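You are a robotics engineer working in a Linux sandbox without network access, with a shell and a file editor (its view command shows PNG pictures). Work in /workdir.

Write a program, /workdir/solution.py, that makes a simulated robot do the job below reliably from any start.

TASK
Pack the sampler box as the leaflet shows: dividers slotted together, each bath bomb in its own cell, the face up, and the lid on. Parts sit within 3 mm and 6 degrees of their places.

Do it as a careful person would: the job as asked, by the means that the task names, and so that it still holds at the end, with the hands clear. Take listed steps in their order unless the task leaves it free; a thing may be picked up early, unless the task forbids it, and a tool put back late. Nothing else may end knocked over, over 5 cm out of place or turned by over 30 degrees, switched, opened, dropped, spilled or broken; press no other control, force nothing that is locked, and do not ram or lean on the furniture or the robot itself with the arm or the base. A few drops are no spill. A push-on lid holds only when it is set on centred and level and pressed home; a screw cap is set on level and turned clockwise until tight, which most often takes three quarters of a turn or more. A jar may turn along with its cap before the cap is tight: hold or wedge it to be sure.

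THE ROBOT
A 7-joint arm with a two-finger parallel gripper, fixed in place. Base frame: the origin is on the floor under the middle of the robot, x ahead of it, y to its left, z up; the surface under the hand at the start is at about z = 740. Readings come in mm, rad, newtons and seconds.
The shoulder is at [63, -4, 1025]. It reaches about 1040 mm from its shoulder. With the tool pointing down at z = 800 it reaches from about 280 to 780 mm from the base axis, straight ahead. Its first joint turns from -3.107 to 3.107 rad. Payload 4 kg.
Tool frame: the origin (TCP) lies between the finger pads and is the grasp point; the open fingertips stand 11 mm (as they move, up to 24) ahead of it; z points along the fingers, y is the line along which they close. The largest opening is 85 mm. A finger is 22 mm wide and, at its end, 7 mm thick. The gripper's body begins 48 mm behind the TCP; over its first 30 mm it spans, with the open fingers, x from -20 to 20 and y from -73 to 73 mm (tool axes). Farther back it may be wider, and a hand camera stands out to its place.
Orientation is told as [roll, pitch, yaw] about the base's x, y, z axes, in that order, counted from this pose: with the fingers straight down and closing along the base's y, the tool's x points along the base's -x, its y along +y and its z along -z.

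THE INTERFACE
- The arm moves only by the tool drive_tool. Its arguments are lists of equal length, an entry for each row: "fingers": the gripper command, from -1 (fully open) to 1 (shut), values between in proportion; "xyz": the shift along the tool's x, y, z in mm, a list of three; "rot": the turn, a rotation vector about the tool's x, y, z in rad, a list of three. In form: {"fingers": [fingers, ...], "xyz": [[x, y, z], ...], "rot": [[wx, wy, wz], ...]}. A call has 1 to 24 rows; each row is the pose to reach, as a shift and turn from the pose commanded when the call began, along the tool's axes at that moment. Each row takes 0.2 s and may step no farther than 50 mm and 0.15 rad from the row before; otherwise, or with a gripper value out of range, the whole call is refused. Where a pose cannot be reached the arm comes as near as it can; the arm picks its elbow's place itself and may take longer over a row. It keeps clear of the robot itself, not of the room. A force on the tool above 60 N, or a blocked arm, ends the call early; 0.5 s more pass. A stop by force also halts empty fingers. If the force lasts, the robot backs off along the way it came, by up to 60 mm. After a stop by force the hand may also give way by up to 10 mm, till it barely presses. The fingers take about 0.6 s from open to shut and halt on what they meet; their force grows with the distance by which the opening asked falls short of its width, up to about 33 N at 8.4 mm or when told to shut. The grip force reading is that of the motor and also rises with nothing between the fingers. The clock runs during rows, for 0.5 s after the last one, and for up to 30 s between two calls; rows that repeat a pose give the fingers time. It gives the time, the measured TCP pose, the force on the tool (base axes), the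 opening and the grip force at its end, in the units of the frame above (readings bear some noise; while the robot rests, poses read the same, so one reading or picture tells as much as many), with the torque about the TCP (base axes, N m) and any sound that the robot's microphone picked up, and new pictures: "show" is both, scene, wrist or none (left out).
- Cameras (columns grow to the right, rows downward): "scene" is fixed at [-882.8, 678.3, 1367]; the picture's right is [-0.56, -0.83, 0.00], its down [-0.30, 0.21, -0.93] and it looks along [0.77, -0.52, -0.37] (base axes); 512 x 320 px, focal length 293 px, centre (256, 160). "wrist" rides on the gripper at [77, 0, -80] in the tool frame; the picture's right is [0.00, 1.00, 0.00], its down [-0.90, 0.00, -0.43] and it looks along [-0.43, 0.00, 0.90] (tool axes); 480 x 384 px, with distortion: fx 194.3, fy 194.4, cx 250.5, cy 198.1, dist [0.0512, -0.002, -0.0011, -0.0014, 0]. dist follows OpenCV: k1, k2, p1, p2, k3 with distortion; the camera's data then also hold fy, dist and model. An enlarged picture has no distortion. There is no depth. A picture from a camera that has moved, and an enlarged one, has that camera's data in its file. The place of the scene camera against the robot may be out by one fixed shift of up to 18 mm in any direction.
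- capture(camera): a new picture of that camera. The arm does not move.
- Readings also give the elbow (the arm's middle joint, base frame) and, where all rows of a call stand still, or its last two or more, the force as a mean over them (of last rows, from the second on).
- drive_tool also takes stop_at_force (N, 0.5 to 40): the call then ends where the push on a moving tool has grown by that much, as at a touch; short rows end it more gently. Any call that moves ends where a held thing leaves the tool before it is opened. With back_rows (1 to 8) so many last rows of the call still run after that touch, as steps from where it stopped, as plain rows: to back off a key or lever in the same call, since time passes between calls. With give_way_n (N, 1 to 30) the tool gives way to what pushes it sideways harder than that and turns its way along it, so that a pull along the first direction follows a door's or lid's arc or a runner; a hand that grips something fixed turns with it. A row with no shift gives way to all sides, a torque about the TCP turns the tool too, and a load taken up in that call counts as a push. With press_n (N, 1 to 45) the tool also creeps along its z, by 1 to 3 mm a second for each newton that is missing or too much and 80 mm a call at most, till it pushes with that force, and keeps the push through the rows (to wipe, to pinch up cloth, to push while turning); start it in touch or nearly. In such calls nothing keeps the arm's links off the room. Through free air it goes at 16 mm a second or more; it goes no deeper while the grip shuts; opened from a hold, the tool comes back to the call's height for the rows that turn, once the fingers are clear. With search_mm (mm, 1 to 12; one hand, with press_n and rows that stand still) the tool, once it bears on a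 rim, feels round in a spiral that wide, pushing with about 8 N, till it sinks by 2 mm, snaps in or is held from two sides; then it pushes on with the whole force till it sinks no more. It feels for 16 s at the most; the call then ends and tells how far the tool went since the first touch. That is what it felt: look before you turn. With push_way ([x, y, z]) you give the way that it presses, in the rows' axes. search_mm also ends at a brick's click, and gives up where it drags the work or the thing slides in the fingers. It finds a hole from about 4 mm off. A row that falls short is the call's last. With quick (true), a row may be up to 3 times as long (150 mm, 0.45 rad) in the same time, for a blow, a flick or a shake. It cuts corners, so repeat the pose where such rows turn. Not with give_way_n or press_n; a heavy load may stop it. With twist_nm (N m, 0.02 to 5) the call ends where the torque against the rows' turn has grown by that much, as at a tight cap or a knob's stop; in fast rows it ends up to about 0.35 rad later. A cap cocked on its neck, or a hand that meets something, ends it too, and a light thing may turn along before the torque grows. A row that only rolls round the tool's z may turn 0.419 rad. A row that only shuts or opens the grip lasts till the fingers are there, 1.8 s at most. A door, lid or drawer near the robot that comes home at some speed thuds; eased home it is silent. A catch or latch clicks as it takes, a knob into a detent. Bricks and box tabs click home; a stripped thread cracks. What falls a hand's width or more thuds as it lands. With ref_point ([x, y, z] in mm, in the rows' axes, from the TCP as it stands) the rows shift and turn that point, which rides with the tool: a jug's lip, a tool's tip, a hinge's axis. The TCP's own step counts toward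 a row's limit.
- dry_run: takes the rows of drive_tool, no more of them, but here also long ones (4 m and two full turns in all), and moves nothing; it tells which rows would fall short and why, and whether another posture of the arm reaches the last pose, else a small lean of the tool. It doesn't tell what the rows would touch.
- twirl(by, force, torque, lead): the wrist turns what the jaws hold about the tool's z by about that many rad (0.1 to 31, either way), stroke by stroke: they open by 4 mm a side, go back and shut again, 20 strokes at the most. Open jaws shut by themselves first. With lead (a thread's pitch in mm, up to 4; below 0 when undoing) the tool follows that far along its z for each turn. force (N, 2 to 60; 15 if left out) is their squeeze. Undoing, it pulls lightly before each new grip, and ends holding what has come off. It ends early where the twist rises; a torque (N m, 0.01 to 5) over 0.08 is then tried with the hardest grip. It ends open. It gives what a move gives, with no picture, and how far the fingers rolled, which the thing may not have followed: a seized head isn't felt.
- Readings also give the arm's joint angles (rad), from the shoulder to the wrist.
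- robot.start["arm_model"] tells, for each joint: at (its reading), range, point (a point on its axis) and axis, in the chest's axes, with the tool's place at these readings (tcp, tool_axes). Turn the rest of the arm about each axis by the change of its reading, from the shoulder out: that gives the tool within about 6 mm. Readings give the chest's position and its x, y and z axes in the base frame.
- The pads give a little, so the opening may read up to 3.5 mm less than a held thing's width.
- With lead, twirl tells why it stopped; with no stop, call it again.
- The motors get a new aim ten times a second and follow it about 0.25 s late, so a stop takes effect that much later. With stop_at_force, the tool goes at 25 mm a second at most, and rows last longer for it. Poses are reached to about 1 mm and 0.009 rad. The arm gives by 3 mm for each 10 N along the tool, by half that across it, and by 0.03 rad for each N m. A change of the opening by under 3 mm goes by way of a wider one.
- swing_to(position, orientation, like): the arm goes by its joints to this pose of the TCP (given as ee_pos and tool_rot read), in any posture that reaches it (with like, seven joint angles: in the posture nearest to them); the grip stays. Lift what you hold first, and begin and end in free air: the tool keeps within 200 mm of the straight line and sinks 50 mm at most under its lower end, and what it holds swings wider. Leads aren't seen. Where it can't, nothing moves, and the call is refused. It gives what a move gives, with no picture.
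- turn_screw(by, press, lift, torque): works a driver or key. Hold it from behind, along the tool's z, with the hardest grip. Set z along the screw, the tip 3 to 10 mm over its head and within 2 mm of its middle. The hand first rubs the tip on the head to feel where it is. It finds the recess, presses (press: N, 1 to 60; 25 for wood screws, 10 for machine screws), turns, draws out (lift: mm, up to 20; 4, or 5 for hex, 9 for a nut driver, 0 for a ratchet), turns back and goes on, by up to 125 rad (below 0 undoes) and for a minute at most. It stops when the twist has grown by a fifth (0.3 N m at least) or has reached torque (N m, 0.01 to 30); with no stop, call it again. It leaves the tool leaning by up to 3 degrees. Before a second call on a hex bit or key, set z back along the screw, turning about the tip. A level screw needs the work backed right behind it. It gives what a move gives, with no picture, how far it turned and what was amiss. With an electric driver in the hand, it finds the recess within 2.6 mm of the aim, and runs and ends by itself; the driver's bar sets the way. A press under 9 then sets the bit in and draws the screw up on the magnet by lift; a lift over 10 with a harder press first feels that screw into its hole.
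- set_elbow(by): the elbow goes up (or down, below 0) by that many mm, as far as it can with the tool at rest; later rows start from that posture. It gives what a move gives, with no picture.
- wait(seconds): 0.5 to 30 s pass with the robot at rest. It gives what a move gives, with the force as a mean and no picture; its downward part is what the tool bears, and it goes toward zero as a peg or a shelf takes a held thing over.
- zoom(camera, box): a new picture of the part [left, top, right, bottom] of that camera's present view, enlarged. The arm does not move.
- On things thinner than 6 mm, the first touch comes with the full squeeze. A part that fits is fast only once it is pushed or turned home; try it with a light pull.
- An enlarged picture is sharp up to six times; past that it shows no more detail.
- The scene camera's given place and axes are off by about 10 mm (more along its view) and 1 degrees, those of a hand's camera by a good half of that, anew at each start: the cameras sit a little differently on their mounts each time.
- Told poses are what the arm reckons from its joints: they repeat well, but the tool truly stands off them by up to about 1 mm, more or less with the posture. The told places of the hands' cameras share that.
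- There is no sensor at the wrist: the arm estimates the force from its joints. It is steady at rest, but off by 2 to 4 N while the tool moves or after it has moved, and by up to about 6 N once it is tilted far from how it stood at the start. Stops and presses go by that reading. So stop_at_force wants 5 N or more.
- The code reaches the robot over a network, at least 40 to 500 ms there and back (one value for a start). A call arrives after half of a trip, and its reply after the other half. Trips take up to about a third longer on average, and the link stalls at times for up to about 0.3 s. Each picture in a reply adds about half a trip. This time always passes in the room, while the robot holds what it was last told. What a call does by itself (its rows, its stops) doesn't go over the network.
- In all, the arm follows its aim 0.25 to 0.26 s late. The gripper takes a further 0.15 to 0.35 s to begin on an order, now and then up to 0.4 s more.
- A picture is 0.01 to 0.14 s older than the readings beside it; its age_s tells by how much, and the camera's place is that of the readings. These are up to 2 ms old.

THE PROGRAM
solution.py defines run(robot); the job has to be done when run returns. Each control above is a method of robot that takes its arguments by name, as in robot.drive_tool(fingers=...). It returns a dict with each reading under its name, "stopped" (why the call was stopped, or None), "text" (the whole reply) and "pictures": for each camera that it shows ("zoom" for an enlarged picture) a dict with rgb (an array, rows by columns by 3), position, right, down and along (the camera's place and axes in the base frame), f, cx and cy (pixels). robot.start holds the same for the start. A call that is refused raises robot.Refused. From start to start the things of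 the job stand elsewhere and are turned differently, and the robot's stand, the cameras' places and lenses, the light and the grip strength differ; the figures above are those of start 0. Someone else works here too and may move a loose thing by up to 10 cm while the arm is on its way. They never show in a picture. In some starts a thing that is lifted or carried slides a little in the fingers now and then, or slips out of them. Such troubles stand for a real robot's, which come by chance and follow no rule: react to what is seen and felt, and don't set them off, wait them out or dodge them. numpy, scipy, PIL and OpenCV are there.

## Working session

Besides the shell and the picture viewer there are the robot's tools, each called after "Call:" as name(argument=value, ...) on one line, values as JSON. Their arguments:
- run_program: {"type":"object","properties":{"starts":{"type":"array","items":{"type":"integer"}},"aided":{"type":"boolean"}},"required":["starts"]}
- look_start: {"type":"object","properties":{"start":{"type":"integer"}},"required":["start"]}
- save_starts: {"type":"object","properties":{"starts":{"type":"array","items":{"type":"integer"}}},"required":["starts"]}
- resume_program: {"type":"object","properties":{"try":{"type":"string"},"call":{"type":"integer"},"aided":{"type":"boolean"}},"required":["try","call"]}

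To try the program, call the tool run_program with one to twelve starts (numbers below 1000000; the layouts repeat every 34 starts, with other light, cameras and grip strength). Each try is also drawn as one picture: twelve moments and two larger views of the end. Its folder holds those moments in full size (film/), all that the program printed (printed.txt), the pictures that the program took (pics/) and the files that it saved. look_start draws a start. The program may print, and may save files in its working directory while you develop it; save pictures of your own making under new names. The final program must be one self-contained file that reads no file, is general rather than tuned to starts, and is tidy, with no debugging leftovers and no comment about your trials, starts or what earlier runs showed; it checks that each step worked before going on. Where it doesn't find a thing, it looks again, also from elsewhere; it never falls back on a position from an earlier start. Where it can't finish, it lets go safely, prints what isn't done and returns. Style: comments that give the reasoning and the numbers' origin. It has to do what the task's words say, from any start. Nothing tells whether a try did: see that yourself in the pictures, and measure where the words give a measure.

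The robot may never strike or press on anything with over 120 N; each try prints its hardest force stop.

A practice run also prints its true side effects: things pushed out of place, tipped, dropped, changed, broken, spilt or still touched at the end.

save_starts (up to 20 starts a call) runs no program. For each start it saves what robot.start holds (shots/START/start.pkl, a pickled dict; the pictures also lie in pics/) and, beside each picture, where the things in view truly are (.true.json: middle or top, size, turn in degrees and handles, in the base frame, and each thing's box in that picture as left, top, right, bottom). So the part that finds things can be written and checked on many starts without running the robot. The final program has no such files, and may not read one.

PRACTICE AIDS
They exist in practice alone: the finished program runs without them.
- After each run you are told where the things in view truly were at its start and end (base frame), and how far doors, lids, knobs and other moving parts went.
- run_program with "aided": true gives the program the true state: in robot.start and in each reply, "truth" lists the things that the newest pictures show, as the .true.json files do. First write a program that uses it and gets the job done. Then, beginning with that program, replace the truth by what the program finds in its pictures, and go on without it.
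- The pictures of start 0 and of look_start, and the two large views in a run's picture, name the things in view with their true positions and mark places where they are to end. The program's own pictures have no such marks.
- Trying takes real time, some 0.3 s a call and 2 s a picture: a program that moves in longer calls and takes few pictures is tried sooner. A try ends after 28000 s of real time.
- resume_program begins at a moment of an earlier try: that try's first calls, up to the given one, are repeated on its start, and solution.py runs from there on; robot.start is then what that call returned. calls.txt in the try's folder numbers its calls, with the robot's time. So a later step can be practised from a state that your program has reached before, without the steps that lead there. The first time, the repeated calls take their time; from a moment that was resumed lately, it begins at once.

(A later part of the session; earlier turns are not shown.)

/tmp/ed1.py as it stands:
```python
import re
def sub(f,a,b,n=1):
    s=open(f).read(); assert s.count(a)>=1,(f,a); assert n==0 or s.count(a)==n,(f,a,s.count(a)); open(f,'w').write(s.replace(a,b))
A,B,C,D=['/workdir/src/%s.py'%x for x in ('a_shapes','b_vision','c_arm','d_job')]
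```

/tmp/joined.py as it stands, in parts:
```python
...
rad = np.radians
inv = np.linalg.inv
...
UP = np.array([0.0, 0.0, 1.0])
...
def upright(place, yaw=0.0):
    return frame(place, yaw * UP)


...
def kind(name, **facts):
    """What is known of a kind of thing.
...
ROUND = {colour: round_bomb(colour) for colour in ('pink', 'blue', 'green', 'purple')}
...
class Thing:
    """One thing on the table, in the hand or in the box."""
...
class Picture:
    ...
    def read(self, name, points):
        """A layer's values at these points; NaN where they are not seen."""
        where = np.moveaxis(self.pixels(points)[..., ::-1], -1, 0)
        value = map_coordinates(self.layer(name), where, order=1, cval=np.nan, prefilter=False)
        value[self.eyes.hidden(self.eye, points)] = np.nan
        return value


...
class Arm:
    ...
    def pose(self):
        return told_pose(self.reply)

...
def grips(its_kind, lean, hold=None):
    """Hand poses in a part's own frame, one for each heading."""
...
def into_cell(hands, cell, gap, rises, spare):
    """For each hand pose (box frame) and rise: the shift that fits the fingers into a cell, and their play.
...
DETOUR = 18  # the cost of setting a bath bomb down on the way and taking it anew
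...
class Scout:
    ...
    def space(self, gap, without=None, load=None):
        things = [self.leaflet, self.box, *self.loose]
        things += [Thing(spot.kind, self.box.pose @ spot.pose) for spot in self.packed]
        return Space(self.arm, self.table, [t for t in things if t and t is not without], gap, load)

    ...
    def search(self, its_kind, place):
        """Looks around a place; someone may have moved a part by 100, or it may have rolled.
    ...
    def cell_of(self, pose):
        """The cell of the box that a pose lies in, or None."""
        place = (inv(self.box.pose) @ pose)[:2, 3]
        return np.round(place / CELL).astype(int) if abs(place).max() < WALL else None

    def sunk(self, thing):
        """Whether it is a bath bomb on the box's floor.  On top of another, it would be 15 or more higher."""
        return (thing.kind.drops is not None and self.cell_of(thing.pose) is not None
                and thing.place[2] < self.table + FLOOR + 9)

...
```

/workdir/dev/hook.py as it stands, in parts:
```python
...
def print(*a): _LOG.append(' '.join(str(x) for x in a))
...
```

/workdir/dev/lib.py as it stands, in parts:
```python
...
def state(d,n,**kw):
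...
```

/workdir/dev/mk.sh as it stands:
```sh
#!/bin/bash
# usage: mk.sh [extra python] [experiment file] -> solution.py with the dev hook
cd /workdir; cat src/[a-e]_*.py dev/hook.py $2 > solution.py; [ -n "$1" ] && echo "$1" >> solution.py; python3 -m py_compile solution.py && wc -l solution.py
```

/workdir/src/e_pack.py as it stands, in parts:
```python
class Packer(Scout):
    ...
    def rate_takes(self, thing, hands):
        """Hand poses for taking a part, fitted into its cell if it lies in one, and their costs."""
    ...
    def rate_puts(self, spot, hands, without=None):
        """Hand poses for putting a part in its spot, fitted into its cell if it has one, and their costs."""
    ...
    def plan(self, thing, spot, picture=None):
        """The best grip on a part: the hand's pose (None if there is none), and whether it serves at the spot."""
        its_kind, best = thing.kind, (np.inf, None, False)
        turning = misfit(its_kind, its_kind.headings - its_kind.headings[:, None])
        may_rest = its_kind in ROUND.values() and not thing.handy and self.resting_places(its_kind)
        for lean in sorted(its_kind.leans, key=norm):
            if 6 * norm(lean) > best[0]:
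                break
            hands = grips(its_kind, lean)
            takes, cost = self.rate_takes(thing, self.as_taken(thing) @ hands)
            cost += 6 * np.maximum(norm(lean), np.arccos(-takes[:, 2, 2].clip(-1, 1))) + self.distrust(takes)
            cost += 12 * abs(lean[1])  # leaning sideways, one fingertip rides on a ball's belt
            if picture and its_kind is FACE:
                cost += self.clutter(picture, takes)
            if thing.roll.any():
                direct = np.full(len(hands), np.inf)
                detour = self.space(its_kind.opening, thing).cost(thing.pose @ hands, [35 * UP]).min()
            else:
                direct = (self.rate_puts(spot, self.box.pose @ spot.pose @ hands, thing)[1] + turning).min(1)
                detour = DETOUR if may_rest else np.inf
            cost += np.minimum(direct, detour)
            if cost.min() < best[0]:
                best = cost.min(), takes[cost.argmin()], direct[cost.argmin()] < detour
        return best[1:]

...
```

```bash
cd /workdir; awk '/DROPPED/{f=1} f' runs/045_start38/log.txt | head -60 | cut -c1-190
```

```text
DROPPED blue bath bomb [0. 1.] at [-22.  44.] [270]
blue bath bomb: it slipped out of the fingers
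    [274] <genexpr> fit blue bath bomb (597.4 406.7 743.4|-0.0 t0.0) moved [-2.2 -3.   1.6] share 0.92 err [-0.6  0.7  0.4] yaw 133.0 tilt 165
    [274] <genexpr> fit blue bath bomb (597.4 406.3 747.3|-0.0 t0.0) moved [ -1.4  -2.8 -11.5] share 1.00 err [-0.6  0.3  4.3] yaw 133.0 tilt 165
    [274] <genexpr> fit blue bath bomb (598.6 403.5 771.3|0.0 t0.0) moved [ 0.4 -5.2 -0.5] share 0.28 err [ 0.6 -2.5 28.3] yaw 133.0 tilt 165
    [274] examine fit blue bath bomb (597.4 406.7 744.2|-0.0 t0.0) moved [-0.   0.4 -3.1] share 0.92 err [-0.6  0.7  1.2] yaw 133.0 tilt 165
    [275] belt fit 0.51 [-0.66  0.38 -0.64] err [-0.6  0.7  1.2] yaw 133.0 tilt 165
    [275] top fit 0.72 tilt 54
    [275] find_roll fit blue bath bomb (597.3 406.8 750.0|58.7 t0.0) moved [0.  0.1 5.9] share 0.89 err [-0.7  0.8  7. ] yaw 133.0 tilt 165
  [275] ROLL [-130.   -3.    0.] err [-0.7  0.8  7. ] yaw 133.0 tilt 165
    [275] examine fit blue bath bomb (598.3 406.4 743.8|58.7 t0.0) moved [ 0.2 -1.   0. ] share 0.61 err [0.3 0.4 0.8] yaw 133.0 tilt 165
      [277] stopped in row 17: the force on the tool changed by as much   [598.7, 407.0, 800.6] [-2.2, 0.1, 1.4] 20.9
  [280] nudged (6 61 85 h-60 p-0 r-0) gap 20.3
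    [282] <genexpr> fit blue bath bomb (597.1 402.8 742.0|-0.0 t0.0) moved [-1.2 -0.7  0.3] share 0.89 err [-0.9  0.8 -1. ] yaw 136.0 tilt 157
    [282] <genexpr> fit blue bath bomb (597.2 405.0 755.3|0.0 t0.0) moved [-0.3  0.9 -3.5] share 0.53 err [-0.8  3.  12.3] yaw 136.0 tilt 157
    [282] <genexpr> fit blue bath bomb (597.2 407.4 771.2|-0.0 t0.0) moved [ 0.2  2.7 -0.6] share 0.28 err [-0.8  5.4 28.2] yaw 136.0 tilt 157
    [282] examine fit blue bath bomb (597.1 402.8 742.1|-0.0 t0.0) moved [-0.  0.  0.] share 0.89 err [-0.9  0.8 -0.9] yaw 136.0 tilt 157
    [283] belt fit 0.52 [-0.65  0.32 -0.69] err [-0.9  0.8 -0.9] yaw 136.0 tilt 157
    [283] top fit 0.82 tilt 54
    [283] find_roll fit blue bath bomb (597.1 403.1 748.7|58.7 t0.0) moved [0.3 0.2 6.6] share 0.91 err [-0.9  1.1  5.7] yaw 136.0 tilt 157
  [283] ROLL [-133.  -12.    0.] err [-0.9  1.1  5.7] yaw 136.0 tilt 157
    [283] examine fit blue bath bomb (597.8 402.5 743.8|58.7 t0.0) moved [-0.1 -1.   0. ] share 0.59 err [-0.2  0.5  0.8] yaw 136.0 tilt 157
      [285] stopped in row 17: the force on the tool changed by as much   [598.8, 403.0, 799.2] [-0.4, 1.1, -0.1] 20.9
  [288] nudged (2 58 84 h-60 p0 r-0) gap 20.3
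    [290] <genexpr> fit blue bath bomb (597.2 396.8 741.7|-0.0 t0.0) moved [-3.6 -2.8 -0. ] share 0.97 err [-0.8  0.8 -1.3] yaw 136.0 tilt 157
    [290] <genexpr> fit blue bath bomb (597.1 399.2 754.6|0.0 t0.0) moved [-2.8 -1.  -4.1] share 0.53 err [-0.9  3.2 11.6] yaw 136.0 tilt 157
    [290] <genexpr> fit blue bath bomb (597.2 402.0 771.3|-0.0 t0.0) moved [-1.9  1.1 -0.5] share 0.28 err [-0.8  6.  28.3] yaw 136.0 tilt 157
    [290] examine fit blue bath bomb (597.2 396.7 741.7|-0.0 t0.0) moved [-0. -0. -0.] share 0.97 err [-0.8  0.7 -1.3] yaw 136.0 tilt 157
    [291] belt fit 0.34 [-0.59  0.37 -0.72] err [-0.8  0.7 -1.3] yaw 136.0 tilt 157
    [291] top fit 0.82 tilt 54
    [291] find_roll fit blue bath bomb (597.3 397.3 748.1|58.7 t0.0) moved [0.6 0.2 6.4] share 0.88 err [-0.7  1.3  5.1] yaw 136.0 tilt 157
  [291] ROLL [-136.    2.    0.] err [-0.7  1.3  5.1] yaw 136.0 tilt 157
    [291] examine fit blue bath bomb (597.9 396.6 743.8|58.7 t0.0) moved [-0.3 -0.9  0. ] share 0.62 err [-0.1  0.6  0.8] yaw 136.0 tilt 157
blue bath bomb: the hand finds no room for it
    [294] <genexpr> fit blue bath bomb (597.1 396.6 741.7|-0.0 t0.0) moved [-3.8 -3.  -0.1] share 0.97 err [-0.9  0.6 -1.3] yaw 136.0 tilt 157
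    [294] <genexpr> fit blue bath bomb (597.0 398.9 755.9|0.0 t0.0) moved [-2.9 -0.9 -2.9] share 0.50 err [-1.   2.9 12.9] yaw 136.0 tilt 157
    [294] <genexpr> fit blue bath bomb (597.0 401.0 771.3|-0.0 t0.0) moved [-2.1  1.  -0.5] share 0.28 err [-1.   5.  28.3] yaw 136.0 tilt 157
    [294] examine fit blue bath bomb (597.1 396.6 741.7|-0.0 t0.0) moved [-0. -0. -0.] share 0.97 err [-0.9  0.6 -1.3] yaw 136.0 tilt 157
    [295] belt fit 0.39 [-0.66  0.35 -0.67] err [-0.9  0.6 -1.3] yaw 136.0 tilt 157
    [295] top fit 0.83 tilt 54
    [295] find_roll fit blue bath bomb (597.2 396.9 747.9|58.7 t0.0) moved [0.3 0.1 6.3] share 0.89 err [-0.8  0.9  4.9] yaw 136.0 tilt 157
  [295] ROLL [-132.   -8.    0.] err [-0.8  0.9  4.9] yaw 136.0 tilt 157
    [295] examine fit blue bath bomb (597.9 396.4 743.8|58.7 t0.0) moved [-0.1 -0.8  0. ] share 0.62 err [-0.1  0.4  0.8] yaw 136.0 tilt 157
blue bath bomb: the hand finds no room for it
    [307] find_furniture fit leaflet (846.9 544.5 739.7|-47.7 t0.0) moved [-1.7  1.6 -0.1] share 0.46 
    [309] fit_from fit box (647.2 364.1 739.8|58.7 t0.0) moved [ 0.1 -0.5  0. ] share 1.00 err [ 0.2  0.1 -0.2] yaw -121.0 tilt 0
    [311] <genexpr> fit blue bath bomb (597.2 396.9 740.4|-0.0 t0.0) moved [-3.7  1.7 -1.4] share 1.00 err [-0.8  0.9 -2.6] yaw 136.0 tilt 157
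    [311] <genexpr> fit blue bath bomb (598.0 398.3 754.1|0.0 t0.0) moved [-3.4  3.6 -4.7] share 0.56 err [ 0.   2.3 11.1] yaw 136.0 tilt 157
    [311] <genexpr> fit blue bath bomb (599.9 399.4 771.2|0.0 t0.0) moved [-2.   5.  -0.5] share 0.28 err [ 1.9  3.4 28.2] yaw 136.0 tilt 157
    [311] examine fit blue bath bomb (597.1 396.9 740.0|-0.0 t0.0) moved [-0.1  0.  -0.4] share 1.00 err [-0.9  0.9 -3. ] yaw 136.0 tilt 157
    [312] belt fit 0.44 [-0.08 -0.72 -0.69] err [-0.9  0.9 -3. ] yaw 136.0 tilt 157
    [312] top fit 0.83 tilt 54
    [312] find_roll fit blue bath bomb (597.5 396.6 746.1|58.7 t0.0) moved [ 0.  -0.5  6.1] share 1.00 err [-0.5  0.6  3.1] yaw 136.0 tilt 157
  [312] ROLL [  57. -121.    0.] err [-0.5  0.6  3.1] yaw 136.0 tilt 157
    [312] examine fit blue bath bomb (597.6 396.6 744.0|58.7 t0.0) moved [-0.  -0.1  0.2] share 1.00 err [-0.4  0.6  1. ] yaw 136.0 tilt 157
blue bath bomb: the hand finds no room for it
    [315] <genexpr> fit blue bath bomb (597.2 396.7 740.3|-0.0 t0.0) moved [-3.4  3.1 -1.4] share 1.00 err [-0.8  0.7 -2.7] yaw 136.0 tilt 157
    [315] <genexpr> fit blue bath bomb (597.8 398.2 754.8|0.0 t0.0) moved [-2.9  4.9 -4. ] share 0.50 err [-0.2  2.2 11.8] yaw 136.0 tilt 157
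    [315] <genexpr> fit blue bath bomb (599.1 399.1 771.2|0.0 t0.0) moved [-1.6  6.2 -0.5] share 0.28 err [ 1.1  3.1 28.2] yaw 136.0 tilt 157
    [315] examine fit blue bath bomb (597.2 396.7 740.0|-0.0 t0.0) moved [-0.   0.  -0.3] share 1.00 err [-0.8  0.7 -3. ] yaw 136.0 tilt 157
```

```bash
cd /workdir; awk '/DROPPED/{f=1} f' runs/045_start50/log.txt | grep -v "measure_box\|fit_from" | grep -B14 -m2 "no room" | cut -c1-190; cat dev/dr.py; cat dev/cp.py
```

```text
    [196] find_roll fit blue bath bomb (628.4 269.6 743.0|140.9 t0.0) moved [-0.5  0.1  8. ] share 0.97 err [ 0.4  3.6 -0. ] yaw 133.0 tilt 116
  [196] ROLL [-115.  -18.    0.] err [ 0.4  3.6 -0. ] yaw 133.0 tilt 116
    [196] examine fit blue bath bomb (628.4 269.5 743.6|140.9 t0.0) moved [-0.   0.1 -0. ] share 0.97 err [0.4 3.5 0.6] yaw 133.0 tilt 116
      [198] stopped in row 16: the force on the tool changed by as much   [628.8, 270.3, 800.7] [1.3, -2.5, 1.6] 21.1
  [202] nudged (5 59 86 h-60 p-0 r-0) gap 21.1
    [204] <genexpr> fit blue bath bomb (634.2 267.8 735.6|-0.0 t0.0) moved [-0.2 -1.7 -6. ] share 0.97 err [ 0.2  2.8 -7.4] yaw 132.0 tilt 116
    [204] <genexpr> fit blue bath bomb (632.3 264.9 757.3|-0.0 t0.0) moved [-1.7 -4.  -1.3] share 0.36 err [-1.7 -0.1 14.3] yaw 132.0 tilt 116
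    [204] <genexpr> fit blue bath bomb (631.4 263.2 771.1|-0.0 t0.0) moved [-2.4 -5.2 -0.4] share 0.28 err [-2.6 -1.8 28.1] yaw 132.0 tilt 116
    [204] examine fit blue bath bomb (634.2 267.8 734.6|-0.0 t0.0) moved [ 0.  0. -1.] share 0.97 err [ 0.2  2.8 -8.4] yaw 132.0 tilt 116
    [205] belt fit 1.00 [-0.45 -0.78 -0.44] err [ 0.2  2.8 -8.4] yaw 132.0 tilt 116
    [205] top fit 0.86 tilt 54
    [205] find_roll fit blue bath bomb (634.1 267.7 742.8|140.9 t0.0) moved [0.  0.2 8.2] share 1.00 err [ 0.1  2.7 -0.2] yaw 132.0 tilt 116
  [205] ROLL [-115.  -18.    0.] err [ 0.1  2.7 -0.2] yaw 132.0 tilt 116
    [205] examine fit blue bath bomb (634.0 267.6 743.5|140.9 t0.0) moved [ 0.   0.1 -0. ] share 1.00 err [0.  2.6 0.5] yaw 132.0 tilt 116
blue bath bomb: the hand finds no room for it
--
    [220] find_roll fit blue bath bomb (616.6 261.7 742.5|140.7 t0.0) moved [-0.6 -0.6  7.5] share 1.00 err [ 0.6  3.7 -0.5] yaw 132.0 tilt 116
  [220] ROLL [-118.  -19.    0.] err [ 0.6  3.7 -0.5] yaw 132.0 tilt 116
    [220] examine fit blue bath bomb (616.7 261.6 743.6|140.7 t0.0) moved [-0.2 -0.  -0. ] share 1.00 err [0.7 3.6 0.6] yaw 132.0 tilt 116
      [222] stopped in row 17: the force on the tool changed by as much   [617.2, 262.1, 801.2] [-0.5, -0.5, 1.1] 20.8
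  [225] nudged (-0 57 86 h-45 p0 r-0) gap 20.8
    [227] <genexpr> fit blue bath bomb (621.2 261.3 735.2|-0.0 t0.0) moved [-1.5  2.7 -6.4] share 1.00 err [ 1.2  2.3 -7.8] yaw 132.0 tilt 116
    [227] <genexpr> fit blue bath bomb (621.8 262.8 757.5|-0.0 t0.0) moved [ 0.5  4.  -1.1] share 0.36 err [ 1.8  3.8 14.5] yaw 132.0 tilt 116
    [227] <genexpr> fit blue bath bomb (616.7 257.5 771.2|0.0 t0.0) moved [-3.6 -1.5 -0.4] share 0.25 err [-3.3 -1.5 28.2] yaw 132.0 tilt 116
    [227] examine fit blue bath bomb (621.3 261.3 734.2|-0.0 t0.0) moved [ 0.1 -0.  -1. ] share 0.97 err [ 1.3  2.3 -8.8] yaw 132.0 tilt 116
    [228] belt fit 0.79 [-0.45 -0.78 -0.44] err [ 1.3  2.3 -8.8] yaw 132.0 tilt 116
    [228] top fit 0.86 tilt 54
    [228] find_roll fit blue bath bomb (620.7 261.3 742.8|140.7 t0.0) moved [0.5 0.3 8.6] share 1.00 err [ 0.7  2.3 -0.2] yaw 132.0 tilt 116
  [228] ROLL [-114.  -19.    0.] err [ 0.7  2.3 -0.2] yaw 132.0 tilt 116
    [228] examine fit blue bath bomb (620.7 261.2 743.5|140.7 t0.0) moved [-0.   0.1 -0.1] share 1.00 err [0.7 2.2 0.5] yaw 132.0 tilt 116
blue bath bomb: the hand finds no room for it
import sys,glob,re
# one line for each drop: what followed
for d in sorted(glob.glob('/workdir/runs/%s*'%sys.argv[1])):
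    T=open(d+'/log.txt').read().split('\n'); cur=None; print(d[-11:])
    for i,l in enumerate(T):
        if l.startswith('DROPPED'):
            cur=re.sub(r'\s+',' ',l[8:].replace(' bath bomb','')); first=True
        elif cur is None: continue
        elif 'examine fit' in l and first:
            m=re.search(r'\((\S+) (\S+) (\S+)\|.*tilt (\S+)',l); cur+=' -> z%.0f t%s:'%(float(m[3])-740,m[4]); first=False
        elif 'bomb: ' in l and not T[i-1].startswith('DROPPED'):
            t=l.split(': ')[1]; cur+=' '+next((v for k,v in (('room','NOROOM'),('not found','NF'),('slipped','slip'),('slid','slid'),('missed','miss'),('met some','met'),('rolled','rolled'),('off its','off'),('not lie','moved')) if k in t),'"'+t[:25]+'"')
        elif ' picked ' in l: cur+=' D' if 'DETOUR' in l else ' P'
        elif ' nudged ' in l: cur+=' n'
        elif 'PACKED' in l or 'GAVE UP' in l:
            print('  ',re.sub(r'( \w+)\1{2,}',lambda m:m[1]+'x%d'%(len(m[0])//len(m[1])),cur),'OK' if 'PACKED' in l else 'GAVE UP'); cur=None
exec(open('/workdir/dev/lib.py').read())
import re
for d in sorted(glob.glob('/workdir/runs/%s*'%sys.argv[1])):
    d=d.split('/')[-1]; L=pickle.load(open(f'/workdir/runs/{d}/log.pkl','rb')); T=open(f'/workdir/runs/{d}/log.txt').read().split('\n')
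    box=None
    for i,l in enumerate(T):
        m=re.search(r'fit box \((\S+) (\S+) (\S+)\|(\S+) ',l)
        if m: box=upright([float(m[k]) for k in (1,2,3)],rad(float(m[4])))
        m=re.match(r'\s+\[(\d+)\] pick fit (\w+) bath bomb \((\S+) (\S+) (\S+)\|.*err \[(.*)\] yaw (\S+) tilt (\S+)',l)
        if not m or m[2]=='face': continue
        n=int(m[1]); est=np.array([float(m[k]) for k in (3,4,5)])+18*UP; true=est-np.array(m[6].split(),float)
        loc=apply(inv(box),true)
        if abs(loc[:2]).max()>84: continue
        cell=np.round(loc[:2]/CELL); off=loc[:2]-cell*CELL
        r=L[n+1][2]
        if 'ee_pos' not in r: continue
        h=told_pose(r); tip=apply(h,np.array([0,0,tip_ahead(35)])); rel=apply(inv(h),true)-[0,0,tip_ahead(35)]
        gaps=[L[k][2].get('finger_gap') for k in (n+2,n+3)]
        out=next(x for x in T[i+1:] if 'picked' in x or 'bomb: ' in x)
        print(d[-2:],n,'cell',cell.astype(int),'off',off.round(),'z%.0f t%s'%(loc[2],m[8]),'lean %.0f'%np.degrees(np.arccos(-h[2,2])),'rel',rel.round(1),gaps,'OK' if 'picked' in out else out.split(': ')[1][:18])
```

```bash
cd /workdir; cat > /tmp/t7.py <<'EOF'
exec(open('/workdir/dev/lib.py').read())
import re
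for d,n in (('045_start38',295),('045_start50',228),('045_start50',205)):
    p=state(d,n); p.held=None
    T=open(f'/workdir/runs/{d}/log.txt').read().split('\n')
    l=[x for x in T if x.startswith('    [%d] examine fit'%n)][-1]; m=re.search(r'fit (\w+) bath bomb \((\S+) (\S+) (\S+)\|(\S+) ',l)
    t=Thing(ROUND[m[1]],upright([float(m[k]) for k in (2,3,4)],rad(float(m[5])))); t.roll=rad(np.array([-115.,-18,0])); p.loose=[t]
    print(d,(inv(p.box.pose)@t.pose)[:3,3].round(1),p.sunk(t))
    for lean in sorted(t.kind.leans,key=norm)[:12]:
        hands=grips(t.kind,lean); H=t.pose@hands
        takes,cost=p.rate_takes(t,H)
        shifts, play = into_cell(inv(p.box.pose) @ H, p.cell_of(t.pose), t.kind.width + 2.8, np.arange(0, 2.1, 0.5), 0)
        print(np.degrees(lean).round(),'take',cost.min().round(1),'play',play.max(0).round(1),'detour',p.space(48,t).cost(H,[35*UP]).min())
EOF
python3 /tmp/t7.py; diff src_v3/e_pack.py src/e_pack.py | head -150
```

```text
045_start38 [ 2.1 58.5  4. ] True
[0. 0.] take 3.4 play [0.  0.  0.  1.6 1.6] detour inf
[-5.  0.] take 4.1 play [0.1 0.1 0.1 0.2 0.2] detour inf
[ 0. -5.] take inf play [-1.3 -1.2 -1.2 -1.2 -1.2] detour inf
[0. 5.] take inf play [-1.3 -1.2 -1.2 -1.2 -1.2] detour inf
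[5. 0.] take 3.4 play [0.1 0.1 0.1 0.2 0.2] detour inf
[-5. -5.] take inf play [-1.2 -1.2 -1.1 -1.1 -1. ] detour inf
[-5.  5.] take inf play [-1.2 -1.2 -1.1 -1.1 -1. ] detour inf
[ 5. -5.] take inf play [-1.2 -1.2 -1.1 -1.1 -1. ] detour inf
[5. 5.] take inf play [-1.2 -1.2 -1.1 -1.1 -1. ] detour inf
[-10.   0.] take 5.8 play [-1.7 -1.7  0.2  0.3  0.3] detour inf
[  0. -10.] take inf play [-1.7 -1.6 -1.6 -1.5 -1.5] detour inf
[ 0. 10.] take inf play [-1.7 -1.6 -1.6 -1.5 -1.5] detour inf
045_start50 [ 1.1 58.1  3.9] True
[0. 0.] take 3.2 play [0.  0.  0.  0.  1.6] detour inf
[-5.  0.] take 2.9 play [0.1 0.1 0.1 0.2 0.2] detour inf
[ 0. -5.] take inf play [-1.3 -1.2 -1.2 -1.2 -1.2] detour inf
[0. 5.] take inf play [-1.3 -1.2 -1.2 -1.2 -1.2] detour inf
[5. 0.] take 5.0 play [0.1 0.1 0.1 0.2 0.2] detour inf
[-5. -5.] take inf play [-1.2 -1.2 -1.1 -1.1 -1. ] detour inf
[-5.  5.] take inf play [-1.2 -1.2 -1.1 -1.1 -1. ] detour inf
[ 5. -5.] take inf play [-1.2 -1.2 -1.1 -1.1 -1. ] detour inf
[5. 5.] take inf play [-1.2 -1.2 -1.1 -1.1 -1. ] detour inf
[-10.   0.] take 4.3 play [-1.7 -1.7  0.2  0.3  0.3] detour inf
[  0. -10.] take inf play [-1.7 -1.6 -1.6 -1.5 -1.5] detour inf
[ 0. 10.] take inf play [-1.7 -1.6 -1.6 -1.5 -1.5] detour inf
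045_start50 [ 4.3 60.9  3.9] True
[0. 0.] take 4.2 play [0.  0.  0.  0.  1.6] detour inf
[-5.  0.] take 4.8 play [0.1 0.1 0.1 0.2 0.2] detour inf
[ 0. -5.] take inf play [-1.3 -1.2 -1.2 -1.2 -1.2] detour 2.1465944886006745
[0. 5.] take inf play [-1.3 -1.2 -1.2 -1.2 -1.2] detour 5.547507184292442
[5. 0.] take 9.0 play [0.1 0.1 0.1 0.2 0.2] detour inf
[-5. -5.] take inf play [-1.2 -1.2 -1.1 -1.1 -1. ] detour 2.1351082025642754
[-5.  5.] take inf play [-1.2 -1.2 -1.1 -1.1 -1. ] detour 5.328419450969017
[ 5. -5.] take inf play [-1.2 -1.2 -1.1 -1.1 -1. ] detour 2.2028505946978174
[5. 5.] take inf play [-1.2 -1.2 -1.1 -1.1 -1. ] detour 5.714349972470385
[-10.   0.] take 6.9 play [-1.7 -1.7  0.2  0.3  0.3] detour inf
[  0. -10.] take inf play [-1.7 -1.6 -1.6 -1.5 -1.5] detour 1.9670202768062315
[ 0. 10.] take inf play [-1.7 -1.6 -1.6 -1.5 -1.5] detour 2.876641330552769
8c8
<         self.troubles = (Mishap, robot.Refused)
---
>         self.troubles = (Mishap, robot.Refused, ValueError)  # a fit to a useless picture may have no solution
19c19
<         if its_kind.drops is None or cell is None:
---
>         if not self.sunk(thing):
26c26
<         cost = np.where((play > -0.3) & (aside[..., :2] < 7).all(2), aside @ [0.3, 1, 2], np.inf)
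---
>         cost = np.where((play > -0.3) & (aside[..., :2] < [7, 3.5]).all(2), aside @ [0.3, 1, 2], np.inf)
64c64,65
<             cost += 6 * np.maximum(norm(lean), np.arccos(-takes[:, 2, 2].clip(-1, 1)))
---
>             cost += 6 * np.maximum(norm(lean), np.arccos(-takes[:, 2, 2].clip(-1, 1))) + self.distrust(takes)
>             cost += 12 * abs(lean[1])  # leaning sideways, one fingertip rides on a ball's belt
115c116,119
<                 self.find_turn(thing, spot, picture, doubtful=self.tries[spot] > 1)
---
>                 self.find_turn(thing, spot, picture)
>                 if self.sunk(thing):  # however it has rolled, its middle is then within 1 of the same height
>                     thing.pose[2, 3] = self.table + FLOOR
>                     thing.pose = fit([picture], thing.shape, thing.pose, IN_CELL)[0]
121c125
<     def find_turn(self, thing, spot, picture, doubtful=False):
---
>     def find_turn(self, thing, spot, picture):
130,131c134,135
<             if self.detours[spot] < 6:
<                 self.find_roll(thing, doubtful)
---
>             if self.detours[spot] < TURNS:
>                 self.find_roll(thing)
155,156c159
<         in_box = self.cell_of(thing.pose) is not None
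<         in_cell = in_box and its_kind.drops is not None
---
>         in_box, in_cell = self.cell_of(thing.pose) is not None, self.sunk(thing)
159a163
>         self.failed.append(take)  # till the part is lifted
175c179
<             if its_kind not in ROUND.values() or in_cell or not arm.holding or arm.gap > its_kind.width - 1:
---
>             if its_kind not in ROUND.values() or not arm.holding or arm.gap > its_kind.width - 1:
192c196
<         if its_kind in ROUND.values() and not in_box and arm.gap < min(self.held_gap, its_kind.width) - 2:
---
>         if its_kind in ROUND.values() and not in_box and arm.gap < its_kind.width - 1.6:
196a201
>         self.failed.pop()
372c377
<         doubt = (LOOSE if its_kind is LID else (5, 5, 0.3, FIXED, FIXED, FIXED) if its_kind.drops is not None
---
>         doubt = (LOOSE if its_kind is LID else IN_CELL if its_kind.drops is not None
422,424c427,430
<             if pose is not None and spot.kind is FACE:
<                 pose = turn_face(picture, pose)
<             if pose is None or self.error(spot, pose) > max(0.8, self.errors[spot] + 0.15):
---
>             thing = Thing(spot.kind, self.box.pose @ spot.pose if pose is None else pose)
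>             if pose is not None:
>                 self.find_turn(thing, spot, picture)
>             if pose is None or thing.roll.any() or self.error(spot, thing.pose) > max(0.8, self.errors[spot] + 0.15):
426c432
<                 self.loose.append(Thing(spot.kind, self.box.pose @ spot.pose))
---
>                 self.loose.append(thing)
434a441
>         shoves = 2
437,440c444,453
<             in_its_cell = (spot.kind.drops is not None and not thing.roll.any()
<                            and apart(thing.pose, self.box.pose @ spot.pose)[0] < 12)
<             if in_its_cell and self.tries[spot] % 3:  # every third try takes it out instead
<                 return self.check(thing, spot)
---
>             if self.sunk(thing):
>                 middle = Thing(spot.kind, upright((*self.cell_of(thing.pose) * CELL, FLOOR)))
>                 at_home = norm(middle.place - spot.place) < 1 and not thing.roll.any()
>                 if at_home and (self.tries[spot] % 3 or spot.kind is FACE):  # every third try takes a ball out instead
>                     return self.check(thing, spot)
>                 if shoves and apart(thing.pose, self.box.pose @ middle.pose)[0] > 5:  # no room for a finger beside it
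>                     shoves -= 1
>                     with suppress(NoRoom):
>                         self.nudge(thing, middle, (3, 0))
>                         continue
457c470,471
<             self.search(lost.kind, lost.place)
---
>             if not self.search(lost.kind, lost.place):
>                 self.look_all_over()
516c530
<         missing += [f'{spot.kind.name} (may lie on its side)' for spot in self.packed if self.detours[spot] >= 6]
---
>         missing += [f'{spot.kind.name} (may lie on its side)' for spot in self.packed if self.detours[spot] >= TURNS]
```

```bash
cd /workdir; cat > /tmp/e.py <<'EOF'
exec(open('/tmp/ed1.py').read()); E='/workdir/src/e_pack.py'
sub(E,'''            if thing.roll.any():
                direct = np.full(len(hands), np.inf)
                detour = self.space(its_kind.opening, thing).cost(thing.pose @ hands, [35 * UP]).min()
            else:
                direct = (self.rate_puts(spot, self.box.pose @ spot.pose @ hands, thing)[1] + turning).min(1)
                detour = DETOUR if may_rest else np.inf
''','''            direct, detour = np.full(len(hands), np.inf), DETOUR
            if not thing.roll.any():
                direct = (self.rate_puts(spot, self.box.pose @ spot.pose @ hands, thing)[1] + turning).min(1)
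                detour = DETOUR if may_rest else np.inf
            elif self.cell_of(thing.pose) is None:  # with this lean, it is stood up about where it lies
                detour = self.space(its_kind.opening, thing).cost(thing.pose @ hands, [35 * UP]).min()
''')
EOF
python3 /tmp/e.py; python3 dev/dr.py 045; grep -n "DROPPED\|bomb: \|picked\|let go" runs/045_start47/log.txt | cut -c1-150 | sed -n 9,45p
```

```text
045_start38
   blue [0. 1.] at [-22. 44.] [270] -> z4 t165: n n NOROOMx11 GAVE UP
045_start43
   green [1. 1.] at [80. 70.] [121] -> z-2 t151: Dx3 P n OK
   blue [0. 1.] at [-7. 39.] [225] -> z-4 t66: n n D D P OK
   pink [-1. 1.] at [-80. 48.] [344] -> z-4 t49: n NOROOMx8 GAVE UP
   purple [-1. 0.] at [-48. -10.] [449] -> z6 t0: n P OK
   purple [1. 0.] at [ 71. -72.] [515] -> z-1 t144: n n NOROOM n NOROOMx5 n NOROOMx5 GAVE UP
045_start45
   green [1. 1.] at [-43. -17.] [119] -> z-3 t67: n n NOROOM n n D D P n OK
   pink [-1. 1.] at [-44. 78.] [286] -> z2 t14: P slip D P n OK
   purple [1. 0.] at [48. 0.] [424] -> z-3 t67: n n NOROOMx11 GAVE UP
   blue [ 0. -1.] at [-24. -73.] [550] -> z-6 t116: n NOROOMx11 GAVE UP
045_start47
   blue [0. 1.] at [22. 54.] [130] -> z-3 t66: n n NOROOM n n NOROOM n n NOROOM n NOROOMx7 GAVE UP
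   green [1. 1.] at [33. 75.] [299] -> z-0 t0: P "it does not go in" P "it does not go in" "it does not go in" P "it does not go in" "it does not go in" P "it does not go in" "it does not go in" P "it does not go in" "it does not go in" P "it does not go in" "it does not go in" GAVE UP
045_start50
   pink [-1. 1.] at [-10. -12.] [130] -> z2 t8: n n P OK
   blue [0. 1.] at [-15. 36.] [183] -> z-5 t116: n n NOROOM n NOROOMx10 GAVE UP
   green [1. 1.] at [62. 55.] [331] -> z-5 t113: n n NOROOMx11 GAVE UP
045_start52
   pink [-1. 1.] at [-80. 45.] [150] -> z-6 t115: n n NOROOM NOROOM n NOROOMx9 GAVE UP
   blue [0. 1.] at [18. 7.] [288] -> z-3 t112: n n D D P n OK
   green [1. 1.] at [61. 81.] [389] -> z-4 t67: n n NOROOMx11 GAVE UP
58:blue bath bomb: it does not lie as it was seen
63:  [127] picked  blue bath bomb (326 397 801 h30 p-0 r-0) gap 35.6 q3 0.17
64:DROPPED blue bath bomb [0. 1.] at [22. 54.] [130]
65:blue bath bomb: it slipped out of the fingers
97:blue bath bomb: the hand finds no room for it
131:blue bath bomb: the hand finds no room for it
163:blue bath bomb: the hand finds no room for it
184:blue bath bomb: the hand finds no room for it
196:blue bath bomb: the hand finds no room for it
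206:blue bath bomb: the hand finds no room for it
216:blue bath bomb: the hand finds no room for it
231:blue bath bomb: the hand finds no room for it
241:blue bath bomb: the hand finds no room for it
251:blue bath bomb: the hand finds no room for it
258:  [296] picked  green bath bomb (572 125 798 h15 p-5 r0) gap 34.8 q3 0.21
260:DROPPED green bath bomb [1. 1.] at [33. 75.] [299]
261:green bath bomb: it slipped out of the fingers
271:  [323] picked  green bath bomb (197 514 797 h75 p-5 r0) gap 35.6 q3 0.33
275:green bath bomb: it does not go in
276:  [335] let go (292 122 48 h-76 p-5 r0) part (291.2 123.8 5.2|-15.4 t0.2) gap 35.6
282:  [347] picked  green bath bomb (328 398 800 h30 p-5 r-0) gap 36.3 q3 0.09
286:green bath bomb: it does not go in
290:green bath bomb: it does not go in
291:  [365] let go (291 122 48 h-75 p-5 r-0) part (290.3 124.4 5.6|30.2 t0.1) gap 36.1
297:  [377] picked  green bath bomb (329 397 800 h30 p-5 r-0) gap 36.3 q3 -0.11
301:green bath bomb: it does not go in
305:green bath bomb: it does not go in
306:  [393] let go (291 121 47 h-75 p-5 r-1) part (290.5 123.5 5.4|29.9 t0.1) gap 36.3
312:  [405] picked  green bath bomb (328 397 800 h30 p-5 r0) gap 35.6 q3 -0.11
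316:green bath bomb: it does not go in
320:green bath bomb: it does not go in
321:  [421] let go (291 121 48 h-75 p-5 r-0) part (290.3 122.9 6.1|30.2 t0.1) gap 35.6
327:  [433] picked  green bath bomb (330 397 800 h30 p-5 r-0) gap 36.1 q3 -0.10
331:green bath bomb: it does not go in
335:green bath bomb: it does not go in
336:  [450] let go (292 120 47 h-75 p-5 r-1) part (290.7 123.0 5.4|30.0 t0.3) gap 36.1
342:  [462] picked  green bath bomb (330 399 799 h30 p-5 r-0) gap 36.1 q3 0.18
```

```bash
cd /workdir; dev/mk.sh "" dev/x11.py
```

```text
1973 solution.py
```

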